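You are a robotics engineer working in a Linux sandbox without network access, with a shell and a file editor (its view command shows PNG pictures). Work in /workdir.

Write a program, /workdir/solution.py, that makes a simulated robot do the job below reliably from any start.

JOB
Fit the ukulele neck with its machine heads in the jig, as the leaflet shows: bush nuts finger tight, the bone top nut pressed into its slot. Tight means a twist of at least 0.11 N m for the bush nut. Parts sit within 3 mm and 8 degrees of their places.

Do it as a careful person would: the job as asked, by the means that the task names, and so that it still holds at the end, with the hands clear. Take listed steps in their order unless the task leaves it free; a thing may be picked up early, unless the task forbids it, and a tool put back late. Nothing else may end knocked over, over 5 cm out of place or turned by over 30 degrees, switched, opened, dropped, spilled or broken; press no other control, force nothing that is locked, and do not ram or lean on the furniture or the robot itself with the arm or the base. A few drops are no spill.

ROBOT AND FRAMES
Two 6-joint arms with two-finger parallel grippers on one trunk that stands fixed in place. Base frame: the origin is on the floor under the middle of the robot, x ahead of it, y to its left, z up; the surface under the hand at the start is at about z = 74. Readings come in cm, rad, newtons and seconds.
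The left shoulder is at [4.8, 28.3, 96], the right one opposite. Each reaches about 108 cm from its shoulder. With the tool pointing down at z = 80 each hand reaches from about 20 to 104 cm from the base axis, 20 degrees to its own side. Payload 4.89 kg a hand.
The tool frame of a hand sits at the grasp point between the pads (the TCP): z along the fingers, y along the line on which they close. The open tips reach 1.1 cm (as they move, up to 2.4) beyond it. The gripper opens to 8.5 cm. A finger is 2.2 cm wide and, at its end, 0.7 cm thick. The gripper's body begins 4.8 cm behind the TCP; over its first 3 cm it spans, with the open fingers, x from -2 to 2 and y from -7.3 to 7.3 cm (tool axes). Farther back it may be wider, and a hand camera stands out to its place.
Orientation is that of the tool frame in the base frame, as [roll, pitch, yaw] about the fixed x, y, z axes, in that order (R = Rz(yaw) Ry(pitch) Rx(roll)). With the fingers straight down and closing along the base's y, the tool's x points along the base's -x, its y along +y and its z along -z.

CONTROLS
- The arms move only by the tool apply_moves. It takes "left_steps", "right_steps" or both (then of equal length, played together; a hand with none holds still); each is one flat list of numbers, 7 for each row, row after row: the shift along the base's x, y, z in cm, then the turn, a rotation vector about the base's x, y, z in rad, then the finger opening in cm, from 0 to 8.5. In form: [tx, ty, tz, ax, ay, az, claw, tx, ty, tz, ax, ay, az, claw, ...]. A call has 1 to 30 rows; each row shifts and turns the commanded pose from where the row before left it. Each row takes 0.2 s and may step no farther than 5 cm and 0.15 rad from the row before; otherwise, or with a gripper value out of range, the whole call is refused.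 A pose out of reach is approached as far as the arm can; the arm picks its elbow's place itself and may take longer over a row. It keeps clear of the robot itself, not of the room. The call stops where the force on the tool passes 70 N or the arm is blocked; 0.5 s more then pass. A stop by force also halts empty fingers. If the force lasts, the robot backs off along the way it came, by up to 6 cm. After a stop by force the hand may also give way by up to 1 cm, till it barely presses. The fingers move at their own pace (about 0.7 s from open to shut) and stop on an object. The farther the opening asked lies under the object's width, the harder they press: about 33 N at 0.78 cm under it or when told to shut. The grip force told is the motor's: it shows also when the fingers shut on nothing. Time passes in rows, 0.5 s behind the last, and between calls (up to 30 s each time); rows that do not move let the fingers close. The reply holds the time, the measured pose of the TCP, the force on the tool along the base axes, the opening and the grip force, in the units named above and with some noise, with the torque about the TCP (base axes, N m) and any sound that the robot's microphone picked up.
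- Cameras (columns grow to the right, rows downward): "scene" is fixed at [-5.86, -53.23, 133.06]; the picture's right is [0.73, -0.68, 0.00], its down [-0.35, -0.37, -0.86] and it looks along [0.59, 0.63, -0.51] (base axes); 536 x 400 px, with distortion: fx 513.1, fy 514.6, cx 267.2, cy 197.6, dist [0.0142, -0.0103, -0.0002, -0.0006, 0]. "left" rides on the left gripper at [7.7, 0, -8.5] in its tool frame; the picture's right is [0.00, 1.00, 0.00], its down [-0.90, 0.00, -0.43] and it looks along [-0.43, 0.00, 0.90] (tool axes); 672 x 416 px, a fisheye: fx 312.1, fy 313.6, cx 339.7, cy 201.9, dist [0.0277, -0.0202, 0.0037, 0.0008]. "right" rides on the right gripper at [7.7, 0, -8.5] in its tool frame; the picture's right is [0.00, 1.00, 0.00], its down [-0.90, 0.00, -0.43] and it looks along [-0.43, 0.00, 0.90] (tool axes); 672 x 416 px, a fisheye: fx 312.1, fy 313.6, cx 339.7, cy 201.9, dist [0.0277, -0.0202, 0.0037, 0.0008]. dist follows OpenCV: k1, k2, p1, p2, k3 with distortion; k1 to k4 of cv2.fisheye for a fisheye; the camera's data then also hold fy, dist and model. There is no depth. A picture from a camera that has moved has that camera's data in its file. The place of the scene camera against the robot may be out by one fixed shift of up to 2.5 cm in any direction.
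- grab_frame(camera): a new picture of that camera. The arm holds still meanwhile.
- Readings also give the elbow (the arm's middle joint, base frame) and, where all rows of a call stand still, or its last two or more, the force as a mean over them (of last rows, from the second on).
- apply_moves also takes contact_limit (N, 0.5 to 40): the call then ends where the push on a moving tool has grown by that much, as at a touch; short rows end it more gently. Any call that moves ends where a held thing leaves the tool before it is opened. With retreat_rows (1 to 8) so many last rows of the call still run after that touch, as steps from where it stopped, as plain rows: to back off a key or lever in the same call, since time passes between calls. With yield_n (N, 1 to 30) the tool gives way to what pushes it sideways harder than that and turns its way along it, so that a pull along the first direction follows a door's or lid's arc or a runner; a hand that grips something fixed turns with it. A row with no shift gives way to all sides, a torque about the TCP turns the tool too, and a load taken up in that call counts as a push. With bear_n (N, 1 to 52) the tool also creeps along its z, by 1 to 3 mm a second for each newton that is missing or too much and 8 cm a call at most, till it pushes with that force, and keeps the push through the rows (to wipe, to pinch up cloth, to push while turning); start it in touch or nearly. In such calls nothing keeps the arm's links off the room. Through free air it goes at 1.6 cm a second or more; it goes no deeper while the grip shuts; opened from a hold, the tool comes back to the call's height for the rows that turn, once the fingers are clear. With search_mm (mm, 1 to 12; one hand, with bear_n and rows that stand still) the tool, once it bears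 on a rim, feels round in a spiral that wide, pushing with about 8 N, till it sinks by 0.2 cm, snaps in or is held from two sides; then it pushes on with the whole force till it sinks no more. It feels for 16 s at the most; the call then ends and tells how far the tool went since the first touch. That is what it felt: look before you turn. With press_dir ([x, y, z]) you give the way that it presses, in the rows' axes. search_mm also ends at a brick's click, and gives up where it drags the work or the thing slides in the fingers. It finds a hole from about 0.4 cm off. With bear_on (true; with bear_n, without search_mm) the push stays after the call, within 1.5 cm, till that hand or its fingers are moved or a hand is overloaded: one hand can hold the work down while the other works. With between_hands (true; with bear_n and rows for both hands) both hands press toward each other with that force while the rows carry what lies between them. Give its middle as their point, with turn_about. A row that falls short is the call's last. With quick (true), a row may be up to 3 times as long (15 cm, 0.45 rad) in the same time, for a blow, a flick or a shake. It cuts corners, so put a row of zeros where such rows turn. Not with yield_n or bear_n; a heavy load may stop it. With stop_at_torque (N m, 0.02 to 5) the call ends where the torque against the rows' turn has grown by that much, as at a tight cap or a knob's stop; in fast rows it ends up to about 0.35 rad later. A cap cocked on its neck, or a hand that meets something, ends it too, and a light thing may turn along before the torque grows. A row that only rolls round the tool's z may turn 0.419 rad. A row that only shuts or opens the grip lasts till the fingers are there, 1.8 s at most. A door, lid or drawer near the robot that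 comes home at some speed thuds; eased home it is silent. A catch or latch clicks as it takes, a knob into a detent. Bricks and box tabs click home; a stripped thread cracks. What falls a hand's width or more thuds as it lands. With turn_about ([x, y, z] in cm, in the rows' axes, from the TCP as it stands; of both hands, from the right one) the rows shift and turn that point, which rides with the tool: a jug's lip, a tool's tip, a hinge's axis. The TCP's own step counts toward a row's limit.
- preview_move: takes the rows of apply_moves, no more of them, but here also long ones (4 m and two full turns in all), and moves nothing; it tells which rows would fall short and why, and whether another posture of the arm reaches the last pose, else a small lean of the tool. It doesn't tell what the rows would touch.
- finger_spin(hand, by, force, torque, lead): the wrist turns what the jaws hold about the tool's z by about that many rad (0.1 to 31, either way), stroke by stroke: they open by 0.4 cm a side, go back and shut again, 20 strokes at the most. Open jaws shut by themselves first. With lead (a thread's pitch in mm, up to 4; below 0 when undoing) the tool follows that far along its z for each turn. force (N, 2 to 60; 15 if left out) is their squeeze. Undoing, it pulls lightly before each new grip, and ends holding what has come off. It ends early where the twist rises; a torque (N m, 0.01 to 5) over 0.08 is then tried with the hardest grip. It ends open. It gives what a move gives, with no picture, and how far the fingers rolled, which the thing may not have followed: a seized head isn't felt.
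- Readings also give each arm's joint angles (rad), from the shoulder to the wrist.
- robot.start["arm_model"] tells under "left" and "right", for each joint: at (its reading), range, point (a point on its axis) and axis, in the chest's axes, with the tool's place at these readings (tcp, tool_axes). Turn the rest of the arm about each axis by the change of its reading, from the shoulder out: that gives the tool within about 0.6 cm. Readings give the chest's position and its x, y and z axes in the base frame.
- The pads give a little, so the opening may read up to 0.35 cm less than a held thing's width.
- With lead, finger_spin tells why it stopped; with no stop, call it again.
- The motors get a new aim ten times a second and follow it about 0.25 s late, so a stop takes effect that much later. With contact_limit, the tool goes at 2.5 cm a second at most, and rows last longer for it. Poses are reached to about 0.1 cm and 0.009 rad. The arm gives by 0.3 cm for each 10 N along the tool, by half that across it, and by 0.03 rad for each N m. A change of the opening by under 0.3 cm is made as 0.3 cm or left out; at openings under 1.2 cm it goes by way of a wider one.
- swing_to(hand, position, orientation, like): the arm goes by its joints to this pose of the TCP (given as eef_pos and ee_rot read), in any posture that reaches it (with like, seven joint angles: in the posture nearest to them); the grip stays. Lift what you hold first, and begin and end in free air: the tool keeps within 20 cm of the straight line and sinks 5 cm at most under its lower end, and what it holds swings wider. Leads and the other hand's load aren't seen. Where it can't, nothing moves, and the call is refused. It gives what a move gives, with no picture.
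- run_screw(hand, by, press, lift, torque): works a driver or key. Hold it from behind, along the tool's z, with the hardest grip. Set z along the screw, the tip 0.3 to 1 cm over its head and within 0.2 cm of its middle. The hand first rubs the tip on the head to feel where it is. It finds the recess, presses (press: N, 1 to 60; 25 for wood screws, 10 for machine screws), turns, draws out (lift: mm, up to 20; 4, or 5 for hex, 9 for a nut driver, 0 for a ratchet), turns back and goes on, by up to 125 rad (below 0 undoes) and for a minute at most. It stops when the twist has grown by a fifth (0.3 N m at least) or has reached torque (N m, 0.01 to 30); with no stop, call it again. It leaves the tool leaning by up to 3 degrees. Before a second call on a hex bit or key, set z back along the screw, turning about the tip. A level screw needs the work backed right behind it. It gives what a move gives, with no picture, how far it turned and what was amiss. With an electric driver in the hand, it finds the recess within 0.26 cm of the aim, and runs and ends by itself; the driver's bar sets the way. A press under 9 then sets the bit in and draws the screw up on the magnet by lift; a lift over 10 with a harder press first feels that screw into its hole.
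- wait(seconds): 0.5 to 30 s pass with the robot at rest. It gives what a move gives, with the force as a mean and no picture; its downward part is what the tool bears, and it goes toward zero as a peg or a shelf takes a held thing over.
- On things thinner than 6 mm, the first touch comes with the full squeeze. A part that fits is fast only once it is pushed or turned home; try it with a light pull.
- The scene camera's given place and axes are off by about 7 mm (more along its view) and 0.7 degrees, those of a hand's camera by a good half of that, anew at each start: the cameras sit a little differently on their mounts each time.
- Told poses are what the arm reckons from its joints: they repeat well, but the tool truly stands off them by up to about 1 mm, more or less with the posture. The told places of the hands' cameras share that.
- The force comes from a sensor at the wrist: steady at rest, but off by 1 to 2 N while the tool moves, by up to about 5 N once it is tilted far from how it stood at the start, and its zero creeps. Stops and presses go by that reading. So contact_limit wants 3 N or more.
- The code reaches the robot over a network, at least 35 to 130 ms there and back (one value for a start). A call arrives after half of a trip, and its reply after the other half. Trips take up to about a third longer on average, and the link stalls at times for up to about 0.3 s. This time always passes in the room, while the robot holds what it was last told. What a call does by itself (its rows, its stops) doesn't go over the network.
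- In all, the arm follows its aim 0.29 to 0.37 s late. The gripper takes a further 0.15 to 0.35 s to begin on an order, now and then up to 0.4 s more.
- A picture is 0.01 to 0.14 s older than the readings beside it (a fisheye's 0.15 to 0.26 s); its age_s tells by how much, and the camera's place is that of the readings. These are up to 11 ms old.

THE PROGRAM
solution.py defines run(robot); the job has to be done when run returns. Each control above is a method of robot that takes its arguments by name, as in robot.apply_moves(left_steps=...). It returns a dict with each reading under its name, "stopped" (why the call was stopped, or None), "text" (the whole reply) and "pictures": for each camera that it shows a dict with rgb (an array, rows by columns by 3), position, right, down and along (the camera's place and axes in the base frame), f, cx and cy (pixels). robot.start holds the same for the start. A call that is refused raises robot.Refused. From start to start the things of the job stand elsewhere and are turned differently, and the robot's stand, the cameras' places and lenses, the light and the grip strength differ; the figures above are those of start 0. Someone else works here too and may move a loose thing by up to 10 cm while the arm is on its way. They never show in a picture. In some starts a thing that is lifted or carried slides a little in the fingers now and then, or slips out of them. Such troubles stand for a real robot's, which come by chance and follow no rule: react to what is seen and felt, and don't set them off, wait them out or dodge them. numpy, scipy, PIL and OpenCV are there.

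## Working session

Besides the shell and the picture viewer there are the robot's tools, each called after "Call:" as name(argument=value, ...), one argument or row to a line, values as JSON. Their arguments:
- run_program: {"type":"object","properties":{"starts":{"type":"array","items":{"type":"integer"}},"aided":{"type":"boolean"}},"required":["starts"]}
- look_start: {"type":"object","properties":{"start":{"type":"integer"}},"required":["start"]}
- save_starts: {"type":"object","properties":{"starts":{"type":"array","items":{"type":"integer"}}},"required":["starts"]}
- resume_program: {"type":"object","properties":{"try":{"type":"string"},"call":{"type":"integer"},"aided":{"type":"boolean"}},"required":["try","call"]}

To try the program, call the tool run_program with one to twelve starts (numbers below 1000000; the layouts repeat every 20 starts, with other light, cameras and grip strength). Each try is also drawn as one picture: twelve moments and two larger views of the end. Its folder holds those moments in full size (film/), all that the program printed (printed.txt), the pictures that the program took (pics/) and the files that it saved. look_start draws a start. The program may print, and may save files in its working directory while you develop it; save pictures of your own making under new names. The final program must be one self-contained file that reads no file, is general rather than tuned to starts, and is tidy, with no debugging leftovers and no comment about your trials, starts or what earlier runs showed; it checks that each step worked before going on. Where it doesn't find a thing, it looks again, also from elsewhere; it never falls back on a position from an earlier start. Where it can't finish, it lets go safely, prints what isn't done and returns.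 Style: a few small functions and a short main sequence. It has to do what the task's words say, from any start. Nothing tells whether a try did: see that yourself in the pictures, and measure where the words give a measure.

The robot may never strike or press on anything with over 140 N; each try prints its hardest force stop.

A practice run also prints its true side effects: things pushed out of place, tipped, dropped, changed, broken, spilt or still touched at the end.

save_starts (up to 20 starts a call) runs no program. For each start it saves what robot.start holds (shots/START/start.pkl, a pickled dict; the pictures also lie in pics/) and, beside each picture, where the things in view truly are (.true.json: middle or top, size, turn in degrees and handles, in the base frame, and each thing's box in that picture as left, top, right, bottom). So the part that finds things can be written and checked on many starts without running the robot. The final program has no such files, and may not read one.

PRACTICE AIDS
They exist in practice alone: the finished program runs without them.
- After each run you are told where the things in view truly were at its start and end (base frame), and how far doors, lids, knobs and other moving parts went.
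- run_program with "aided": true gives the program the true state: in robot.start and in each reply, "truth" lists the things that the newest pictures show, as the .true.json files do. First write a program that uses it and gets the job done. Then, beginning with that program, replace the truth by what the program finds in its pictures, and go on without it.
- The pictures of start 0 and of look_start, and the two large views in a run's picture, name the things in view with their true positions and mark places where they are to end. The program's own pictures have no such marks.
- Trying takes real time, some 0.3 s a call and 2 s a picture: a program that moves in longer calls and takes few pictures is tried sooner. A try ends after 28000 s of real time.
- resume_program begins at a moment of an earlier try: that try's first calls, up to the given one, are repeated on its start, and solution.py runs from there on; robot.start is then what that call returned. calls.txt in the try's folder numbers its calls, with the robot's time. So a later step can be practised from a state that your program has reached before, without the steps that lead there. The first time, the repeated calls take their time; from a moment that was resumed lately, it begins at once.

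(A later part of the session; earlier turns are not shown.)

View /workdir/v/sc_a.png

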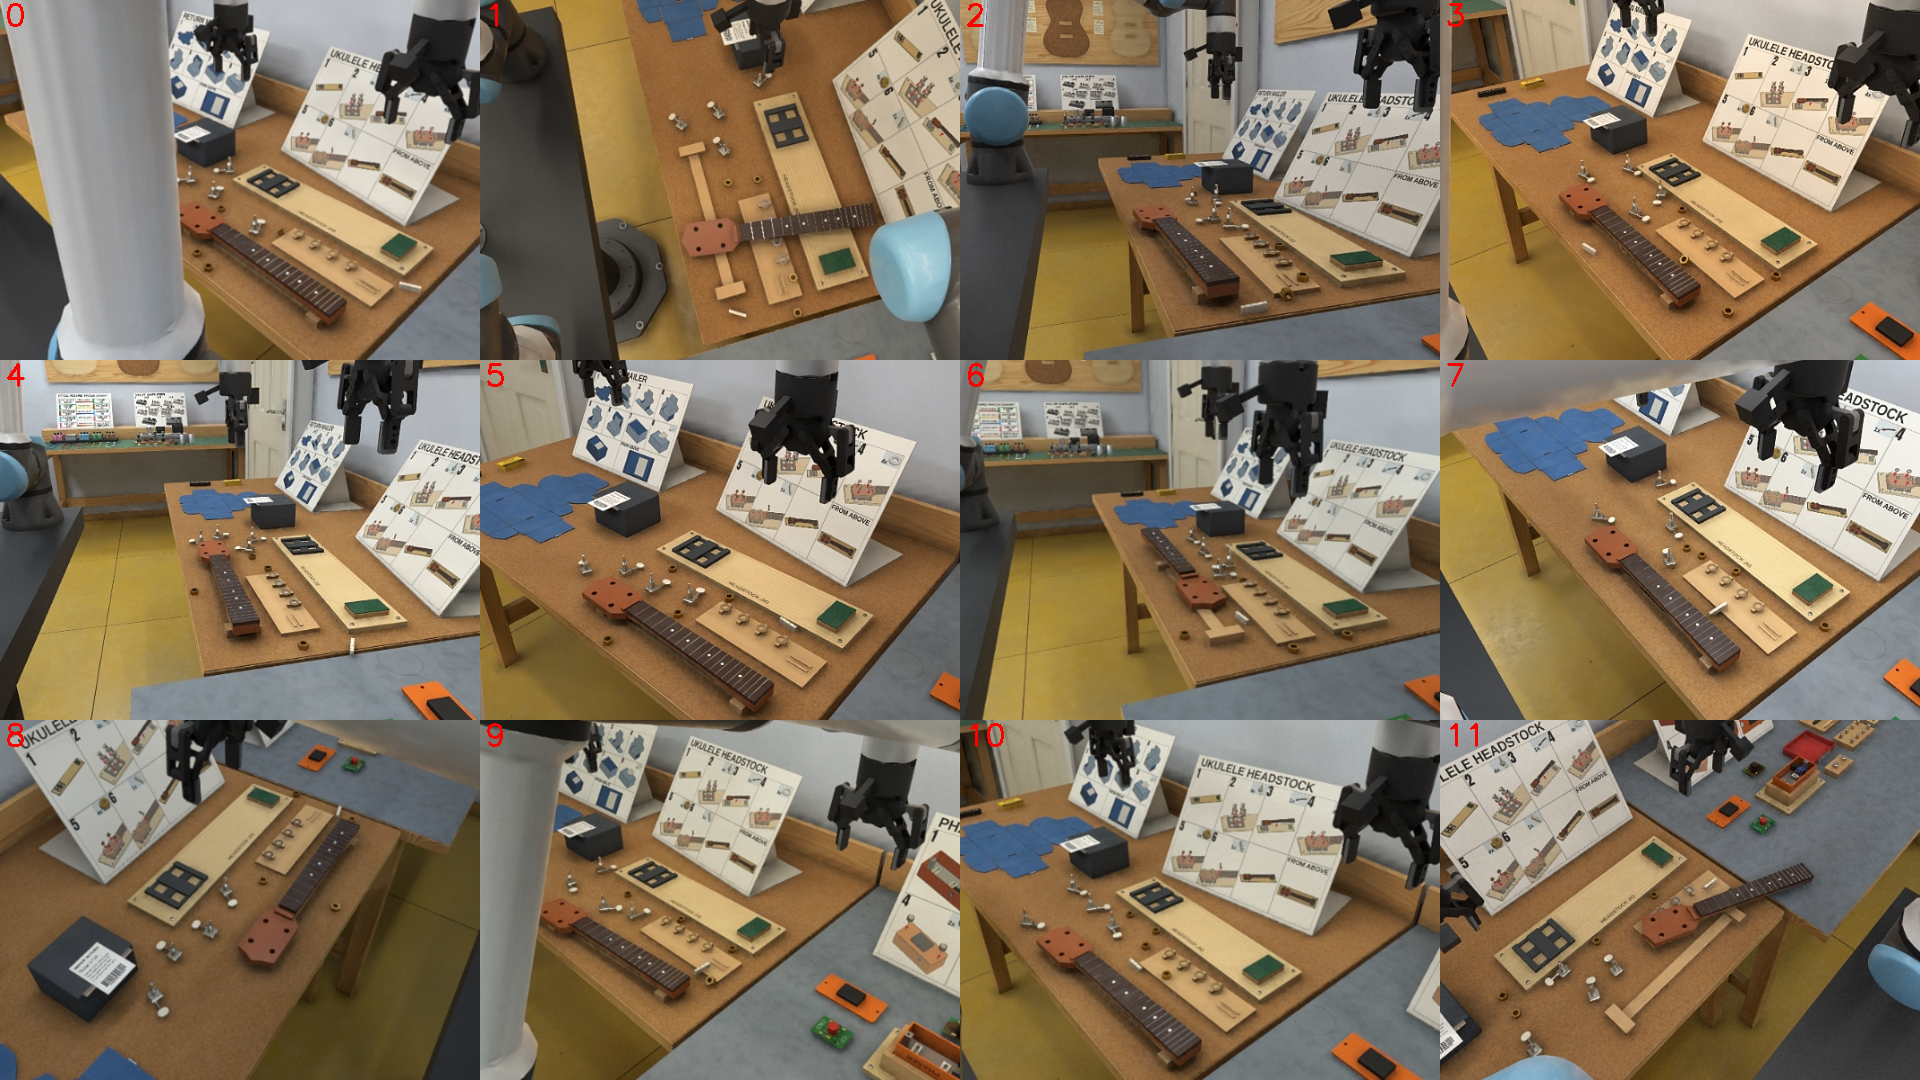

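View /workdir/v/sc_b.png

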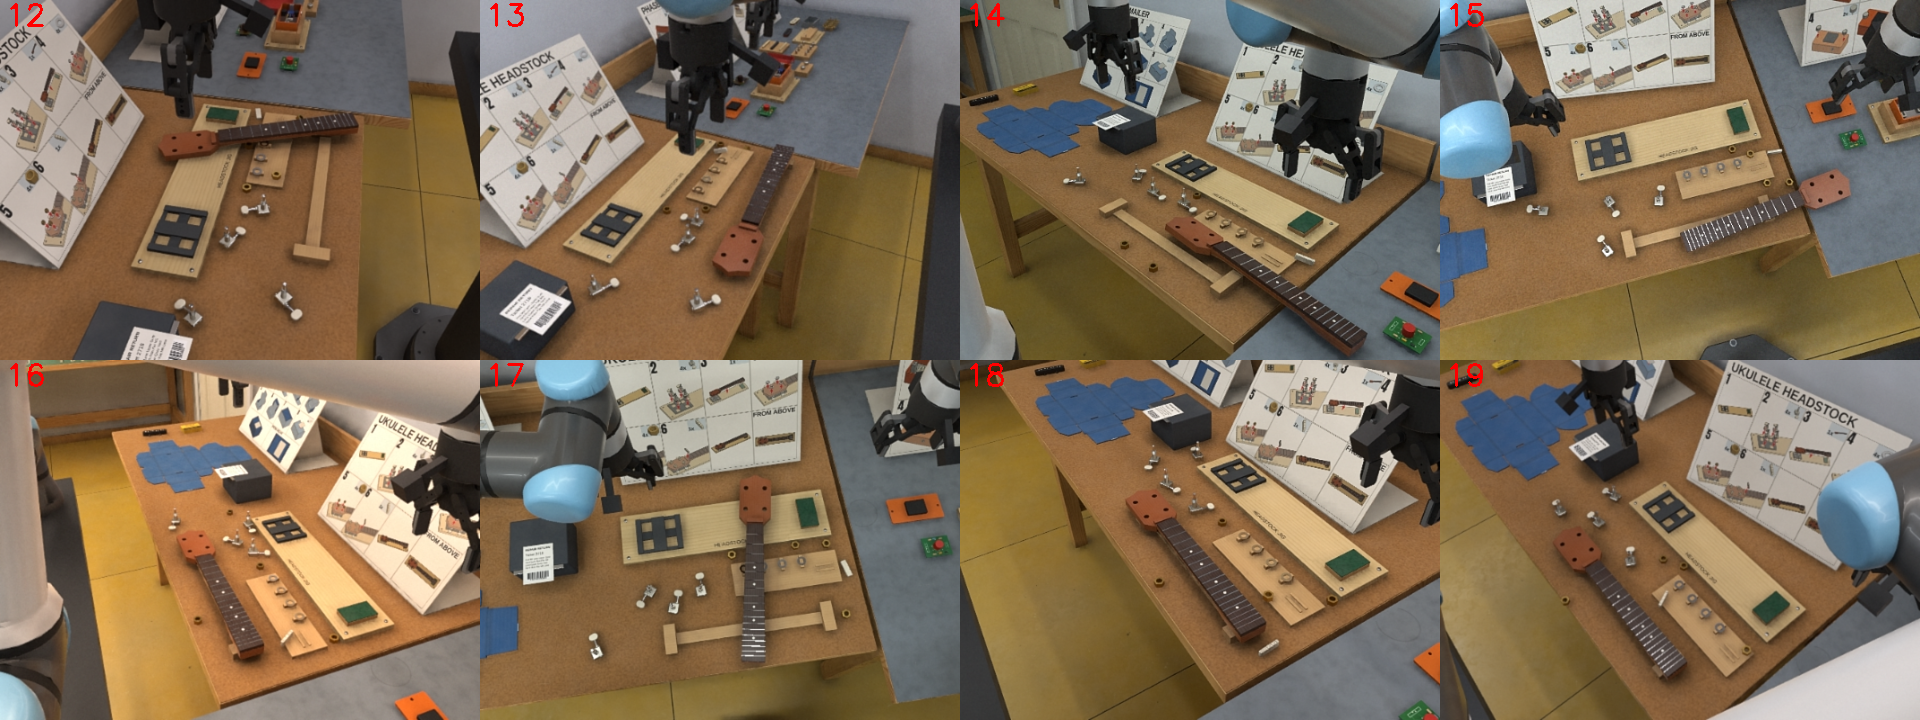

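```bash
cd /workdir; cat > solution.py <<'E'
import numpy as np, pickle, os
from scipy.spatial.transform import Rotation as Rot
DOWN=np.diag([-1.,1,-1])
def tool(yaw=0,pitch=0):
    return Rot.from_euler('z',yaw).as_matrix()@Rot.from_euler('y',pitch).as_matrix()@DOWN
class H:
    def __init__(s,robot,side):
        s.r=robot;s.side=side;s.take(robot.start);s.claw=8.5
    def take(s,rep):
        s.p=np.array(rep[s.side+'_eef_pos']);s.R=Rot.from_euler('xyz',rep[s.side+'_ee_rot']).as_matrix();s.rep=rep
    def go(s,p,R=None,claw=None,step=4,**kw):
        R=s.R if R is None else R
        if claw is not None: s.claw=claw
        d=np.array(p)-s.p; w=Rot.from_matrix(R@s.R.T).as_rotvec()
        n=int(max(1,np.ceil(np.linalg.norm(d)/step),np.ceil(np.linalg.norm(w)/.14)))
        rep=s.r.apply_moves(**{s.side+'_steps':[float(x) for x in list(d/n)+list(w/n)+[s.claw]]*n},**kw)
        s.take(rep); print(s.side,np.round(p,2),'->',s.p,rep['stopped'],list(rep['pictures']) if 'pictures' in rep else None,rep['time'])
        return rep
    def cam(s,c,R):
        return s.go(np.array(c)-R@np.array([7.7,0,-8.5]),R)
def run(robot):
    print(os.getcwd(),os.listdir('.'))
    L=H(robot,'left');R=H(robot,'right')
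    rep=L.go([50,40,105]);print(rep['text']); print(rep.keys())
    R.go([50,-20,108])
    for c,pitch in [([55,0,105],-.8),([62,-10,104],-.9),([62,0,104],-.9),([62,8,104],-.9),([60,-10,95],-.9),([60,0,95],-.9),([60,8,95],-.9)]:
        R.cam(c,tool(0,pitch)); g=robot.grab_frame(camera='right')
    print(g.keys(), g['text'])
    for c,pitch in [([55,5,105],.2),([62,10,92],.3),([50,3,90],.3),([53,-12,90],.3),([53,-26,90],.3),([41,10,92],.3),([41,-10,100],.3),([62,-22,92],.3)]:
        R.cam(c,tool(0,pitch)); g=robot.grab_frame(camera='right')
E
```

```text
(no output)
```

Call:
run_program(
  starts=[0],
  aided=true,
)

```text
start 0: the program ran to its end; ended at 31 s after 32 calls; force stops 0; side effects: none; picture: runs/003_start0/film.png
truly, at the start (base frame, cm): ukulele neck middle [41.0, -5.2, 76.7], turned -90.0 degrees; machine head middle [60.1, 23.0, 76.3], turned 54.0 degrees; bush washer middle [53.3, -7.5, 75.7], turned -90.0 degrees; machine head middle [52.2, 16.6, 76.3], turned -58.0 degrees; bush washer middle [53.3, -11.7, 75.7], turned -90.0 degrees; machine head middle [50.1, 26.0, 76.3], turned 55.0 degrees; bush washer middle [53.3, -15.9, 75.7], turned -90.0 degrees; machine head middle [49.7, 0.7, 76.3], turned -60.0 degrees; bush washer middle [53.3, -20.1, 75.7], turned -90.0 degrees; bush nut middle [34.4, -1.8, 74.4], turned -151.0 degrees; bush nut middle [35.4, 2.8, 74.4], turned -4.0 degrees; bush nut middle [48.7, 11.0, 74.4], turned -80.0 degrees; bush nut middle [52.0, -4.2, 74.9], turned -76.0 degrees; bone top nut middle [57.0, -30.0, 74.5], turned -153.0 degrees; address label middle [58.8, 34.0, 81.5], turned -90.0 degrees; label feeder middle [63.1, 34.0, 77.7], turned -90.0 degrees
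truly, at the end (base frame, cm): ukulele neck middle [41.0, -5.2, 76.7], turned -90.0 degrees; machine head middle [60.1, 23.0, 76.3], turned 54.0 degrees; bush washer middle [53.3, -7.5, 75.7], turned -90.0 degrees; machine head middle [52.2, 16.6, 76.3], turned -58.0 degrees; bush washer middle [53.3, -11.7, 75.7], turned -90.0 degrees; machine head middle [50.1, 26.0, 76.3], turned 55.0 degrees; bush washer middle [53.3, -15.9, 75.7], turned -90.0 degrees; machine head middle [49.7, 0.7, 76.3], turned -60.0 degrees; bush washer middle [53.3, -20.1, 75.7], turned -90.0 degrees; bush nut middle [34.4, -1.8, 74.4], turned -151.0 degrees; bush nut middle [35.4, 2.8, 74.4], turned -4.0 degrees; bush nut middle [48.7, 11.0, 74.4], turned -80.0 degrees; bush nut middle [52.0, -4.2, 74.9], turned -76.0 degrees; bone top nut middle [57.0, -30.0, 74.5], turned -153.0 degrees; fittings board middle [51.5, -16.5, 74.8], turned -90.0 degrees; address label middle [58.8, 34.0, 81.5], turned -90.0 degrees
/workdir/runs/003_start0 ['.link', 'solution.py', 'printed.txt', 'pics']
left [ 50  40 105] -> [ 50.03  40.03 104.92] None [] 1.8
time: 1.8
left_eef_pos: [50.03, 40.03, 104.92]
left_ee_rot: [-3.138, 0.004, 3.141]
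left_ft_force: [0.8, 0.1, -0.4]
left_torque: [-0.03, 0.12, 0.03]
left_grip_width: 8.51
left_gripper_force: 0.1
left_joint angles: [-0.267, -0.148, 0.0, 1.948, 1.803, 1.567, -0.267]
left_elbow: [0.1, 39.7, 138.02]
right_eef_pos: [54.19, -26.82, 105.18]
right_ee_rot: [-3.141, 0.0, -3.141]
right_ft_force: [0.1, 0.0, -0.1]
right_torque: [-0.01, 0.01, 0.0]
right_grip_width: 8.51
right_gripper_force: 0.1
right_joint angles: [0.037, 0.014, 0.0, 1.792, 1.806, 1.571, 0.037]
right_elbow: [6.5, -41.31, 138.5]
left joints allow a turn about the tool's z of: [2.793, -3.316]
chest position: [0.02, 0.0, 96.02]
chest axes: [[1.0, 0.0001, -0.0001], [-0.0001, 1.0, 0.0], [0.0001, 0.0, 1.0]]
dict_keys(['stopped', 'text', 'time', 'left_eef_pos', 'left_ee_rot', 'left_ft_force', 'left_torque', 'left_grip_width', 'left_gripper_force', 'left_joint angles', 'left_elbow', 'right_eef_pos', 'right_ee_rot', 'right_ft_force', 'right_torque', 'right_grip_width', 'right_gripper_force', 'right_joint angles', 'right_elbow', "left joints allow a turn about the tool's z of", 'chest position', 'chest axes', 'truth', 'pictures'])
right [ 50 -20 108] -> [ 49.98 -20.   108.03] None [] 3.1
right [ 66.46   0.   104.6 ] -> [6.6410e+01 7.0000e-02 1.0459e+02] None [] 5.4
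right [ 73.44 -10.   104.75] -> [ 73.48 -10.09 104.72] None [] 6.9
right [ 73.44   0.   104.75] -> [ 73.42   0.   104.76] None [] 8.2
right [ 73.44   8.   104.75] -> [ 73.48   8.07 104.77] None [] 9.5
right [ 71.44 -10.    95.75] -> [ 71.4  -10.08  95.81] None [] 11.4
right [71.44  0.   95.75] -> [7.142e+01 7.000e-02 9.573e+01] None [] 12.7
right [71.44  8.   95.75] -> [71.51  7.96 95.71] None [] 13.8
dict_keys(['stopped', 'text', 'taken', 'truth', 'pictures']) taken
right [60.86  5.   95.14] -> [60.79  5.04 95.23] None [] 16.2
right [66.84 10.   81.6 ] -> [66.91  9.96 81.55] None [] 17.7
right [54.84  3.   79.6 ] -> [54.74  3.02 79.53] None [] 19.4
right [ 57.84 -12.    79.6 ] -> [ 57.94 -11.99  79.66] None [] 20.9
right [ 57.84 -26.    79.6 ] -> [ 57.92 -25.95  79.59] None [] 23.3
right [45.84 10.   81.6 ] -> [45.75 10.06 81.65] None [] 26.8
right [ 45.84 -10.    89.6 ] -> [ 45.86 -10.01  89.57] None [] 28.7
right [ 66.84 -22.    81.6 ] -> [ 66.92 -22.04  81.55] None [] 30.8
```

```bash
cd /workdir; ls runs/003_start0 runs/003_start0/pics; cat runs/003_start0/calls.txt | head; python3 -c "
import cv2,glob,numpy as np
f=sorted(glob.glob('runs/003_start0/pics/*right.png'));print(f)
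ims=[cv2.rotate(cv2.imread(x),cv2.ROTATE_180) for x in f]
cv2.imwrite('v/a.png',np.vstack([np.hstack(ims[i:i+2]) for i in range(0,8,2)]))
cv2.imwrite('v/b.png',np.vstack([np.hstack(ims[i:i+2]) for i in range(len(ims)-8,len(ims),2)]))
"
```

```text
runs/003_start0:
calls.txt
film
film.png
pics
printed.txt
solution.py

runs/003_start0/pics:
000_left.json
000_left.png
000_right.json
000_right.png
000_scene.json
000_scene.png
005_right.json
005_right.png
007_right.json
007_right.png
009_right.json
009_right.png
011_right.json
011_right.png
014_right.json
014_right.png
016_right.json
016_right.png
018_right.json
018_right.png
020_right.json
020_right.png
023_right.json
023_right.png
025_right.json
025_right.png
027_right.json
027_right.png
030_right.json
030_right.png
032_right.json
032_right.png
035_right.json
035_right.png
037_right.json
037_right.png
1 1.8 s apply_moves
2 3.1 s apply_moves
3 5.4 s apply_moves
4 5.4 s grab_frame
5 6.9 s apply_moves
6 6.9 s grab_frame
7 8.2 s apply_moves
8 8.2 s grab_frame
9 9.5 s apply_moves
10 9.6 s grab_frame
['runs/003_start0/pics/000_right.png', 'runs/003_start0/pics/005_right.png', 'runs/003_start0/pics/007_right.png', 'runs/003_start0/pics/009_right.png', 'runs/003_start0/pics/011_right.png', 'runs/003_start0/pics/014_right.png', 'runs/003_start0/pics/016_right.png', 'runs/003_start0/pics/018_right.png', 'runs/003_start0/pics/020_right.png', 'runs/003_start0/pics/023_right.png', 'runs/003_start0/pics/025_right.png', 'runs/003_start0/pics/027_right.png', 'runs/003_start0/pics/030_right.png', 'runs/003_start0/pics/032_right.png', 'runs/003_start0/pics/035_right.png', 'runs/003_start0/pics/037_right.png']
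```

View /workdir/v/a.png

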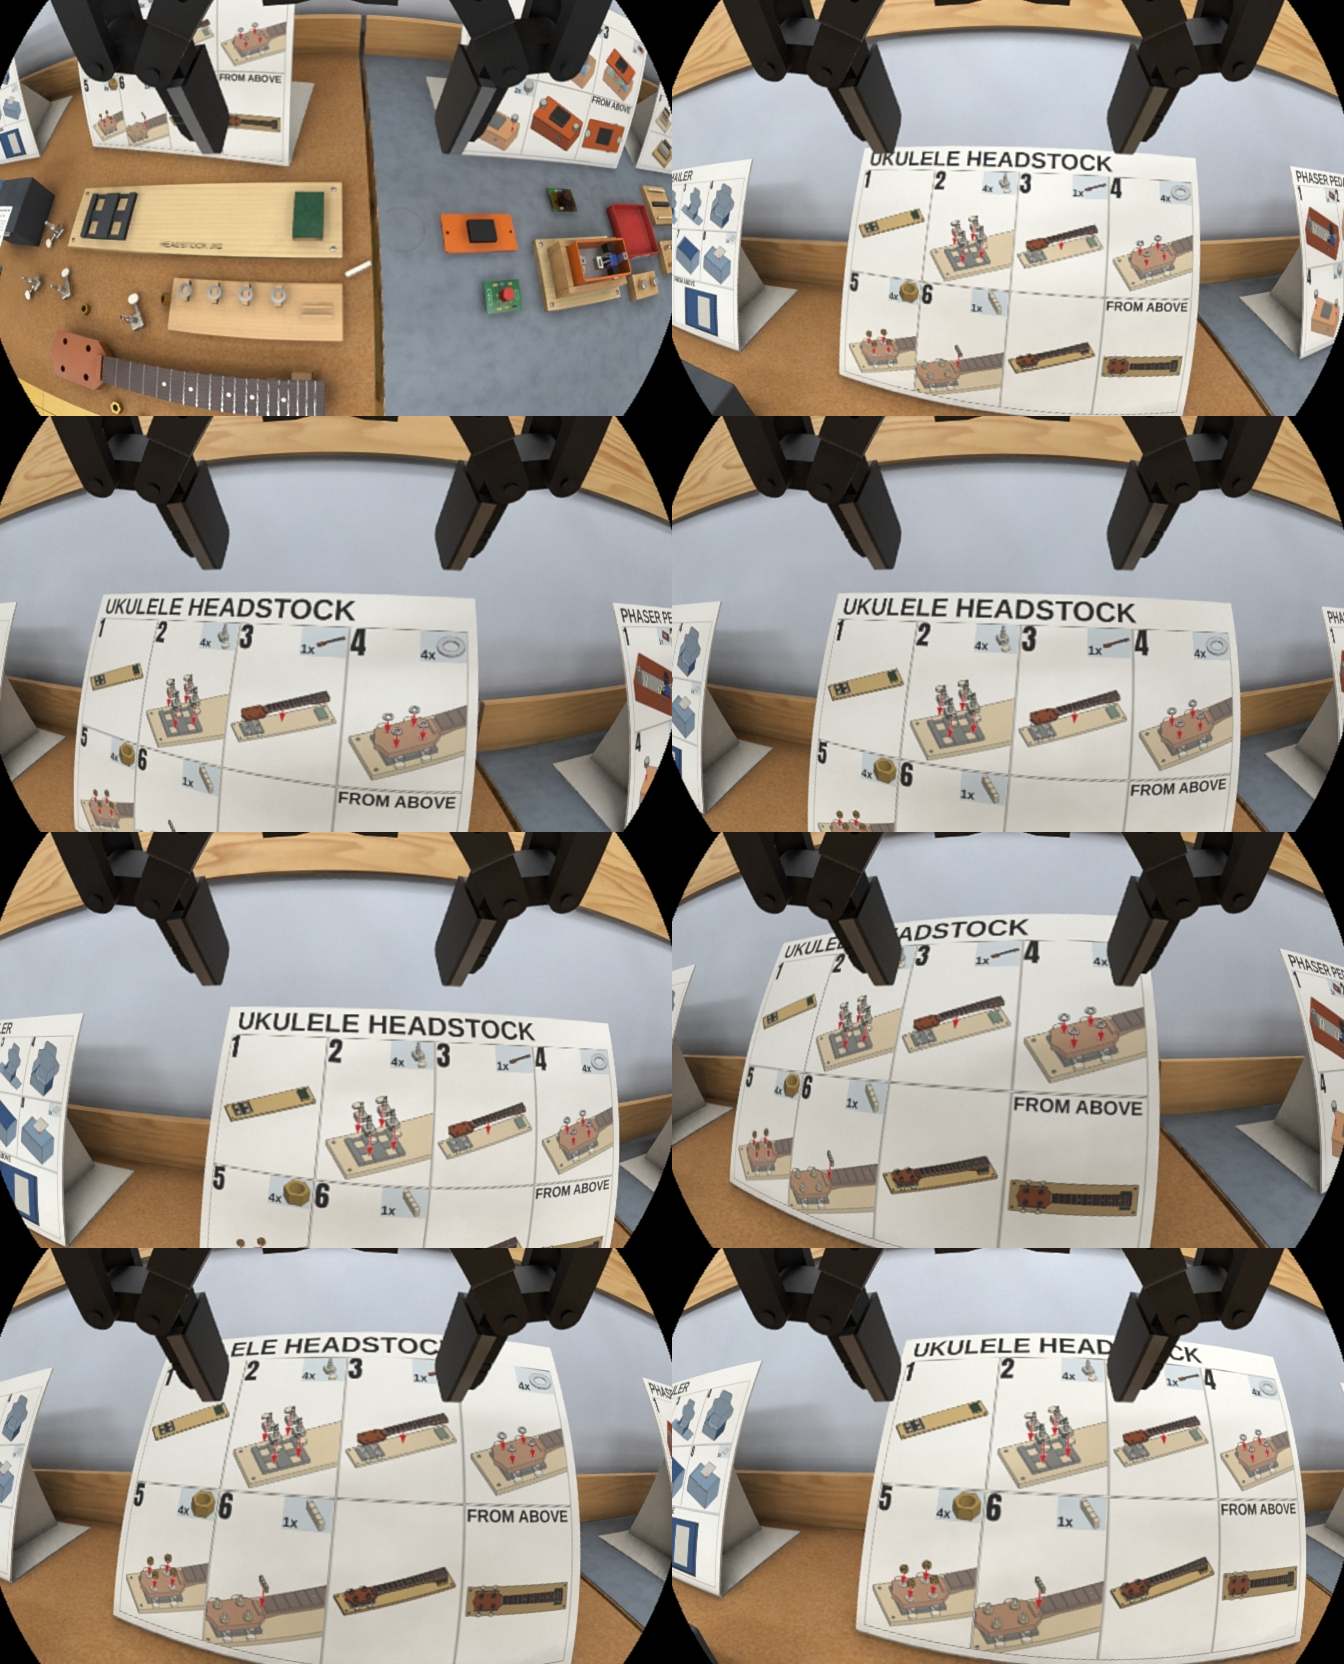

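View /workdir/v/b.png

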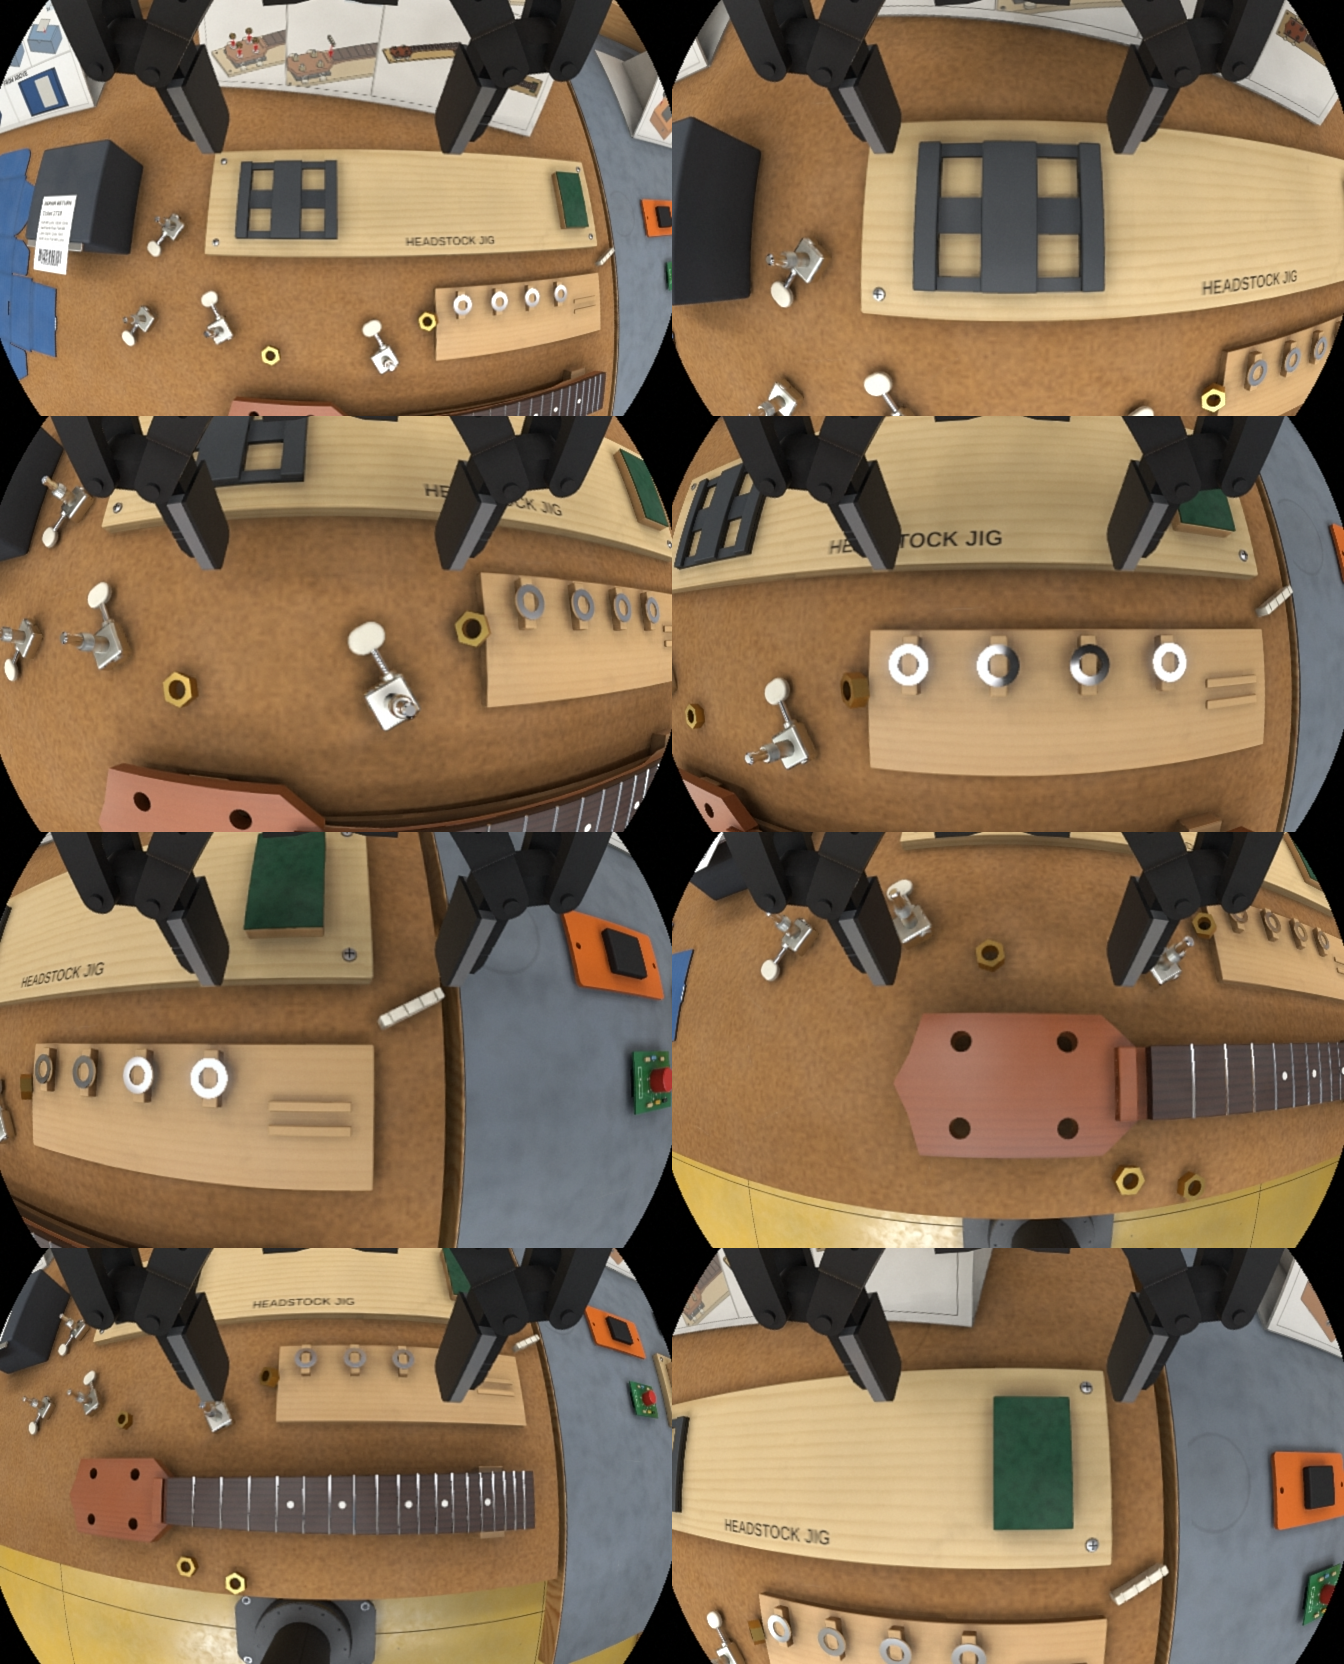

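```bash
cd /workdir; cat > vt.py <<'E'
import json,cv2,numpy as np,glob,pickle
def load(path):
    d=json.load(open(path.replace('.png','.json')))
    d={k:(np.array(v,float) if isinstance(v,list) else v) for k,v in d.items()}
    d['rgb']=cv2.imread(path)[:,:,::-1].copy(); return d
def axes(p): return np.array([p['right'],p['down'],p['along']])
def project(p,P):
    q=(np.asarray(P,float)-p['position'])@axes(p).T
    if p['model']=='fisheye':
        r=np.hypot(q[...,0],q[...,1])+1e-9; t=np.arctan2(r,q[...,2]); k=p['dist']; t2=t*t
        s=t*(1+t2*(k[0]+t2*(k[1]+t2*(k[2]+t2*k[3]))))/r
        return np.stack([p['cx']+p['f']*q[...,0]*s,p['cy']+p['fy']*q[...,1]*s],-1)
    x=q[...,0]/q[...,2];y=q[...,1]/q[...,2];k=p['dist'];r2=x*x+y*y;s=1+k[0]*r2+k[1]*r2*r2
    return np.stack([p['cx']+p['f']*(x*s+2*k[2]*x*y+k[3]*(r2+2*x*x)),p['cy']+p['fy']*(y*s+k[2]*(r2+2*y*y)+2*k[3]*x*y)],-1)
def ray(p,uv):
    uv=np.asarray(uv,float);x=(uv[...,0]-p['cx'])/p['f'];y=(uv[...,1]-p['cy'])/p['fy'];rd=np.hypot(x,y)+1e-9;t=rd.copy();k=p['dist']
    for _ in range(8):
        t2=t*t;t=rd/(1+t2*(k[0]+t2*(k[1]+t2*(k[2]+t2*k[3]))))
    return np.stack([x/rd*np.sin(t),y/rd*np.sin(t),np.cos(t)],-1)@axes(p)
def onplane(p,uv,z):
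    d=ray(p,uv);return p['position']+d*((z-p['position'][2])/d[...,2])[...,None]
def plane(p,O,U,V,hu,hv,res=.02,grid=1,lab=True):
    """image right = U, image up = V"""
    u=np.arange(-hu,hu,res);v=np.arange(hv,-hv,-res)
    P=np.array(O,float)+u[None,:,None]*np.array(U,float)+v[:,None,None]*np.array(V,float)
    m=project(p,P).astype(np.float32)
    im=cv2.remap(p['rgb'][:,:,::-1],m[...,0],m[...,1],cv2.INTER_CUBIC).copy()
    if grid:
        o=im.copy()
        for a in np.arange(-int(hu/grid)*grid,hu,grid):
            x=int(round((a+hu)/res));cv2.line(o,(x,0),(x,im.shape[0]),(255,255,0),1)
            if lab: cv2.putText(im,f'{a+np.dot(O,U):.1f}',(x+1,10),0,.35,(0,0,255),1)
        for a in np.arange(-int(hv/grid)*grid,hv,grid):
            y=int(round((hv-a)/res));cv2.line(o,(0,y),(im.shape[1],y),(255,255,0),1)
            if lab: cv2.putText(im,f'{a+np.dot(O,V):.1f}',(0,y-1),0,.35,(0,0,255),1)
        im=cv2.addWeighted(im,.75,o,.25,0)
    return im
def top(p,x,y,z,hx,hy,res=.02,grid=1): return plane(p,[x,y,z],[0,-1,0],[1,0,0],hy,hx,res,grid)
def tile(ims,n):
    h=max(i.shape[0] for i in ims);w=max(i.shape[1] for i in ims)
    ims=[cv2.copyMakeBorder(i,0,h-i.shape[0]+2,0,w-i.shape[1]+2,0) for i in ims]
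    while len(ims)%n: ims.append(ims[0]*0)
    return np.vstack([np.hstack(ims[i:i+n]) for i in range(0,len(ims),n)])
E
cat > solution.py <<'E'
import numpy as np, pickle, os
from scipy.spatial.transform import Rotation as Rot
DOWN=np.diag([-1.,1,-1])
def tool(yaw=0,pitch=0):
    return Rot.from_euler('z',yaw).as_matrix()@Rot.from_euler('y',pitch).as_matrix()@DOWN
class H:
    def __init__(s,robot,side):
        s.r=robot;s.side=side;s.take(robot.start);s.claw=8.5
    def take(s,rep):
        s.p=np.array(rep[s.side+'_eef_pos']);s.R=Rot.from_euler('xyz',rep[s.side+'_ee_rot']).as_matrix();s.rep=rep
    def go(s,p,R=None,claw=None,step=4,**kw):
        R=s.R if R is None else R
        if claw is not None: s.claw=claw
        d=np.array(p)-s.p; w=Rot.from_matrix(R@s.R.T).as_rotvec()
        n=int(max(1,np.ceil(np.linalg.norm(d)/step),np.ceil(np.linalg.norm(w)/.14)))
        rep=s.r.apply_moves(**{s.side+'_steps':[float(x) for x in list(d/n)+list(w/n)+[s.claw]]*n+[0,0,0,0,0,0,s.claw]*2},**kw)
        s.take(rep); print(s.side,np.round(p,2),'->',s.p,rep['stopped'],rep['time'],np.round(rep[s.side+'_joint angles'],2))
        return rep
    def cam(s,c,R):
        return s.go(np.array(c)-R@np.array([7.7,0,-8.5]),R)
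def run(robot):
    L=H(robot,'left');R=H(robot,'right')
    rep=L.go([45,50,105])
    R.go([50,-20,108])
    def shot(c,yaw,pitch):
        R.cam(c,tool(yaw,pitch)); g=robot.grab_frame(camera='right')
    for c,pitch in [([69,5,95],-.9),([69,-12,95],-.9),([65,11,89],-.7),([65,2,89],-.7),([65,-14,89],-.7)]:
        shot(c,0,pitch)
    R.go([55,5,95],tool())
    for c,yaw,pitch in [([64,10,89.5],0,.45),([56,10,87],0,0),([53,10,82.5],0,-.6),([43,0,83],0,-.4),([49.7,0.7,89],0,.45),([41,6,91],0,.45),([33,4,85],0,-.3),([28,4,80],0,-1.0),([28,-20,80],0,-1.0),([46,-12,81.5],0,-.6),([50,-29,81],0,-.6),([57,-21,83],0,-.5)]:
        R.go(R.p+[0,0,5])
        R.cam(np.array(c)+[0,0,5],tool(yaw,pitch))
        shot(c,yaw,pitch)
E
```

```text
(no output)
```

Call:
run_program(
  starts=[0],
)

```text
start 0: the program ran to its end; ended at 79 s after 61 calls; force stops 0; side effects: none; picture: runs/004_start0/film.png
truly, at the start (base frame, cm): ukulele neck middle [41.0, -5.2, 76.7], turned -90.0 degrees; machine head middle [60.1, 23.0, 76.3], turned 54.0 degrees; bush washer middle [53.3, -7.5, 75.7], turned -90.0 degrees; machine head middle [52.2, 16.6, 76.3], turned -58.0 degrees; bush washer middle [53.3, -11.7, 75.7], turned -90.0 degrees; machine head middle [50.1, 26.0, 76.3], turned 55.0 degrees; bush washer middle [53.3, -15.9, 75.7], turned -90.0 degrees; machine head middle [49.7, 0.7, 76.3], turned -60.0 degrees; bush washer middle [53.3, -20.1, 75.7], turned -90.0 degrees; bush nut middle [34.4, -1.8, 74.4], turned -151.0 degrees; bush nut middle [35.4, 2.8, 74.4], turned -4.0 degrees; bush nut middle [48.7, 11.0, 74.4], turned -80.0 degrees; bush nut middle [52.0, -4.2, 74.9], turned -76.0 degrees; bone top nut middle [57.0, -30.0, 74.5],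 turned -153.0 degrees; address label middle [58.8, 34.0, 81.5], turned -90.0 degrees; label feeder middle [63.1, 34.0, 77.7], turned -90.0 degrees
truly, at the end (base frame, cm): ukulele neck middle [41.0, -5.2, 76.7], turned -90.0 degrees; machine head middle [60.1, 23.0, 76.3], turned 54.0 degrees; bush washer middle [53.3, -7.5, 75.7], turned -90.0 degrees; machine head middle [52.2, 16.6, 76.3], turned -58.0 degrees; bush washer middle [53.3, -11.7, 75.7], turned -90.0 degrees; machine head middle [50.1, 26.0, 76.3], turned 55.0 degrees; bush washer middle [53.3, -15.9, 75.7], turned -90.0 degrees; machine head middle [49.7, 0.7, 76.3], turned -60.0 degrees; bush washer middle [53.3, -20.1, 75.7], turned -90.0 degrees; bush nut middle [34.4, -1.8, 74.4], turned -151.0 degrees; bush nut middle [35.4, 2.8, 74.4], turned -4.0 degrees; bush nut middle [48.7, 11.0, 74.4], turned -80.0 degrees; bush nut middle [52.0, -4.2, 74.9], turned -76.0 degrees; bone top nut middle [57.0, -30.0, 74.5], turned -153.0 degrees; fittings board middle [51.5, -16.5, 74.8], turned -90.0 degrees; leaflet middle [85.8, -0.9, 87.3], turned -99.0 degrees
truly, parts that move: blue mailer right outer wall turns from 90 (shut) to 0 (open) degrees: -0 at the start, -0 to -0 on the way, -0 at the end; blue mailer right wall top turns from 90 (shut) to 0 (open) degrees: -0 at the start, -0 to -0 on the way, -0 at the end
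7] -> [5.339e+01 1.000e-02 7.819e+01] None 38.5 [0.6  0.62 0.   1.96 2.92 1.8  0.56]
right [5.339e+01 1.000e-02 8.319e+01] -> [5.338e+01 3.000e-02 8.316e+01] None 40.0 [0.6  0.52 0.   1.95 2.81 1.8  0.56]
right [52.94  0.7  83.  ] -> [53.02  0.68 83.11] None 42.4 [0.45 0.7  0.   1.4  1.68 1.38 0.41]
right [52.94  0.7  78.  ] -> [52.94  0.67 77.93] None 43.9 [0.45 0.76 0.   1.43 1.78 1.38 0.41]
right [52.94  0.67 82.93] -> [52.91  0.68 82.93] None 45.4 [0.45 0.7  0.   1.4  1.69 1.38 0.4 ]
right [44.24  6.   85.  ] -> [44.22  6.03 85.  ] None 47.0 [0.58 0.61 0.   1.5  1.73 1.33 0.54]
right [44.24  6.   80.  ] -> [44.25  6.03 80.01] None 48.5 [0.58 0.68 0.   1.54 1.83 1.33 0.54]
right [44.25  6.03 85.01] -> [44.29  5.94 85.  ] None 50.0 [0.58 0.61 0.   1.51 1.73 1.33 0.53]
right [42.87  4.   84.16] -> [42.82  4.06 84.16] None 52.2 [0.75 0.43 0.   2.   2.65 1.78 0.73]
right [42.87  4.   79.16] -> [42.93  4.   79.23] None 53.7 [0.75 0.53 0.   2.02 2.77 1.78 0.73]
right [42.93  4.   84.23] -> [42.88  3.98 84.18] None 55.2 [0.75 0.43 0.   2.   2.65 1.78 0.73]
right [39.31  4.   86.89] -> [39.35  4.03 86.84] None 57.4 [1.01 0.62 0.   2.17 3.48 2.37 0.71]
right [39.31  4.   81.89] -> [39.26  3.98 81.94] None 58.9 [1.01 0.76 0.   2.15 3.6  2.37 0.71]
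right [39.26  3.98 86.94] -> [39.27  4.   86.86] None 60.4 [1.01 0.63 0.   2.17 3.49 2.37 0.71]
right [ 39.31 -20.    86.89] -> [ 39.39 -20.02  86.91] None 62.8 [0.48 0.65 0.   2.74 4.34 1.97 0.27]
right [ 39.31 -20.    81.89] -> [ 39.28 -20.    81.86] None 64.3 [0.48 0.93 0.   2.7  4.57 1.97 0.28]
right [ 39.28 -20.    86.86] -> [ 39.26 -20.08  86.88] None 65.8 [0.48 0.66 0.   2.75 4.35 1.97 0.27]
right [ 57.15 -12.    83.83] -> [ 57.16 -11.97  83.89] None 67.8 [0.39 0.49 0.   2.18 3.23 1.79 0.33]
right [ 57.15 -12.    78.83] -> [ 57.16 -11.98  78.77] None 69.3 [0.39 0.63 0.   2.19 3.39 1.78 0.32]
right [ 57.16 -11.98  83.77] -> [ 57.15 -11.97  83.74] None 70.8 [0.39 0.5  0.   2.19 3.25 1.78 0.32]
right [ 61.15 -29.    83.33] -> [ 61.17 -29.    83.36] None 72.8 [-0.01  0.46  0.    2.31  3.37  1.57 -0.  ]
right [ 61.15 -29.    78.33] -> [ 61.17 -29.    78.34] None 74.2 [-0.01  0.61  0.    2.31  3.51  1.56 -0.01]
right [ 61.17 -29.    83.34] -> [ 61.15 -29.    83.37] None 75.8 [-0.01  0.45  0.    2.31  3.36  1.56 -0.01]
right [ 67.83 -21.    84.23] -> [ 67.86 -20.95  84.23] None 77.4 [0.15 0.53 0.   2.   3.02 1.64 0.13]
right [ 67.83 -21.    79.23] -> [ 67.84 -20.99  79.23] None 78.8 [0.15 0.64 0.   2.01 3.14 1.64 0.13]
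```

```bash
cd /workdir; python3 -c "
import cv2,glob,numpy as np
from vt import *
f=sorted(glob.glob('runs/004_start0/pics/*right.png'))[1:];print(f)
ims=[cv2.rotate(cv2.imread(x),cv2.ROTATE_180) for x in f]
up=lambda i,s:cv2.resize(i,None,fx=s,fy=s,interpolation=cv2.INTER_CUBIC)
cv2.imwrite('v/a.png',tile([up(i[130:,80:600],1.8) for i in ims[:5]],2))
cv2.imwrite('v/b.png',tile([up(i[90:,100:570],2) for i in ims[5:11]],2))
cv2.imwrite('v/c.png',tile([up(i[90:,100:570],2) for i in ims[11:]],2))
"
```

```text
['runs/004_start0/pics/005_right.png', 'runs/004_start0/pics/007_right.png', 'runs/004_start0/pics/009_right.png', 'runs/004_start0/pics/012_right.png', 'runs/004_start0/pics/014_right.png', 'runs/004_start0/pics/020_right.png', 'runs/004_start0/pics/025_right.png', 'runs/004_start0/pics/030_right.png', 'runs/004_start0/pics/035_right.png', 'runs/004_start0/pics/040_right.png', 'runs/004_start0/pics/044_right.png', 'runs/004_start0/pics/049_right.png', 'runs/004_start0/pics/054_right.png', 'runs/004_start0/pics/059_right.png', 'runs/004_start0/pics/064_right.png', 'runs/004_start0/pics/069_right.png', 'runs/004_start0/pics/074_right.png']
```

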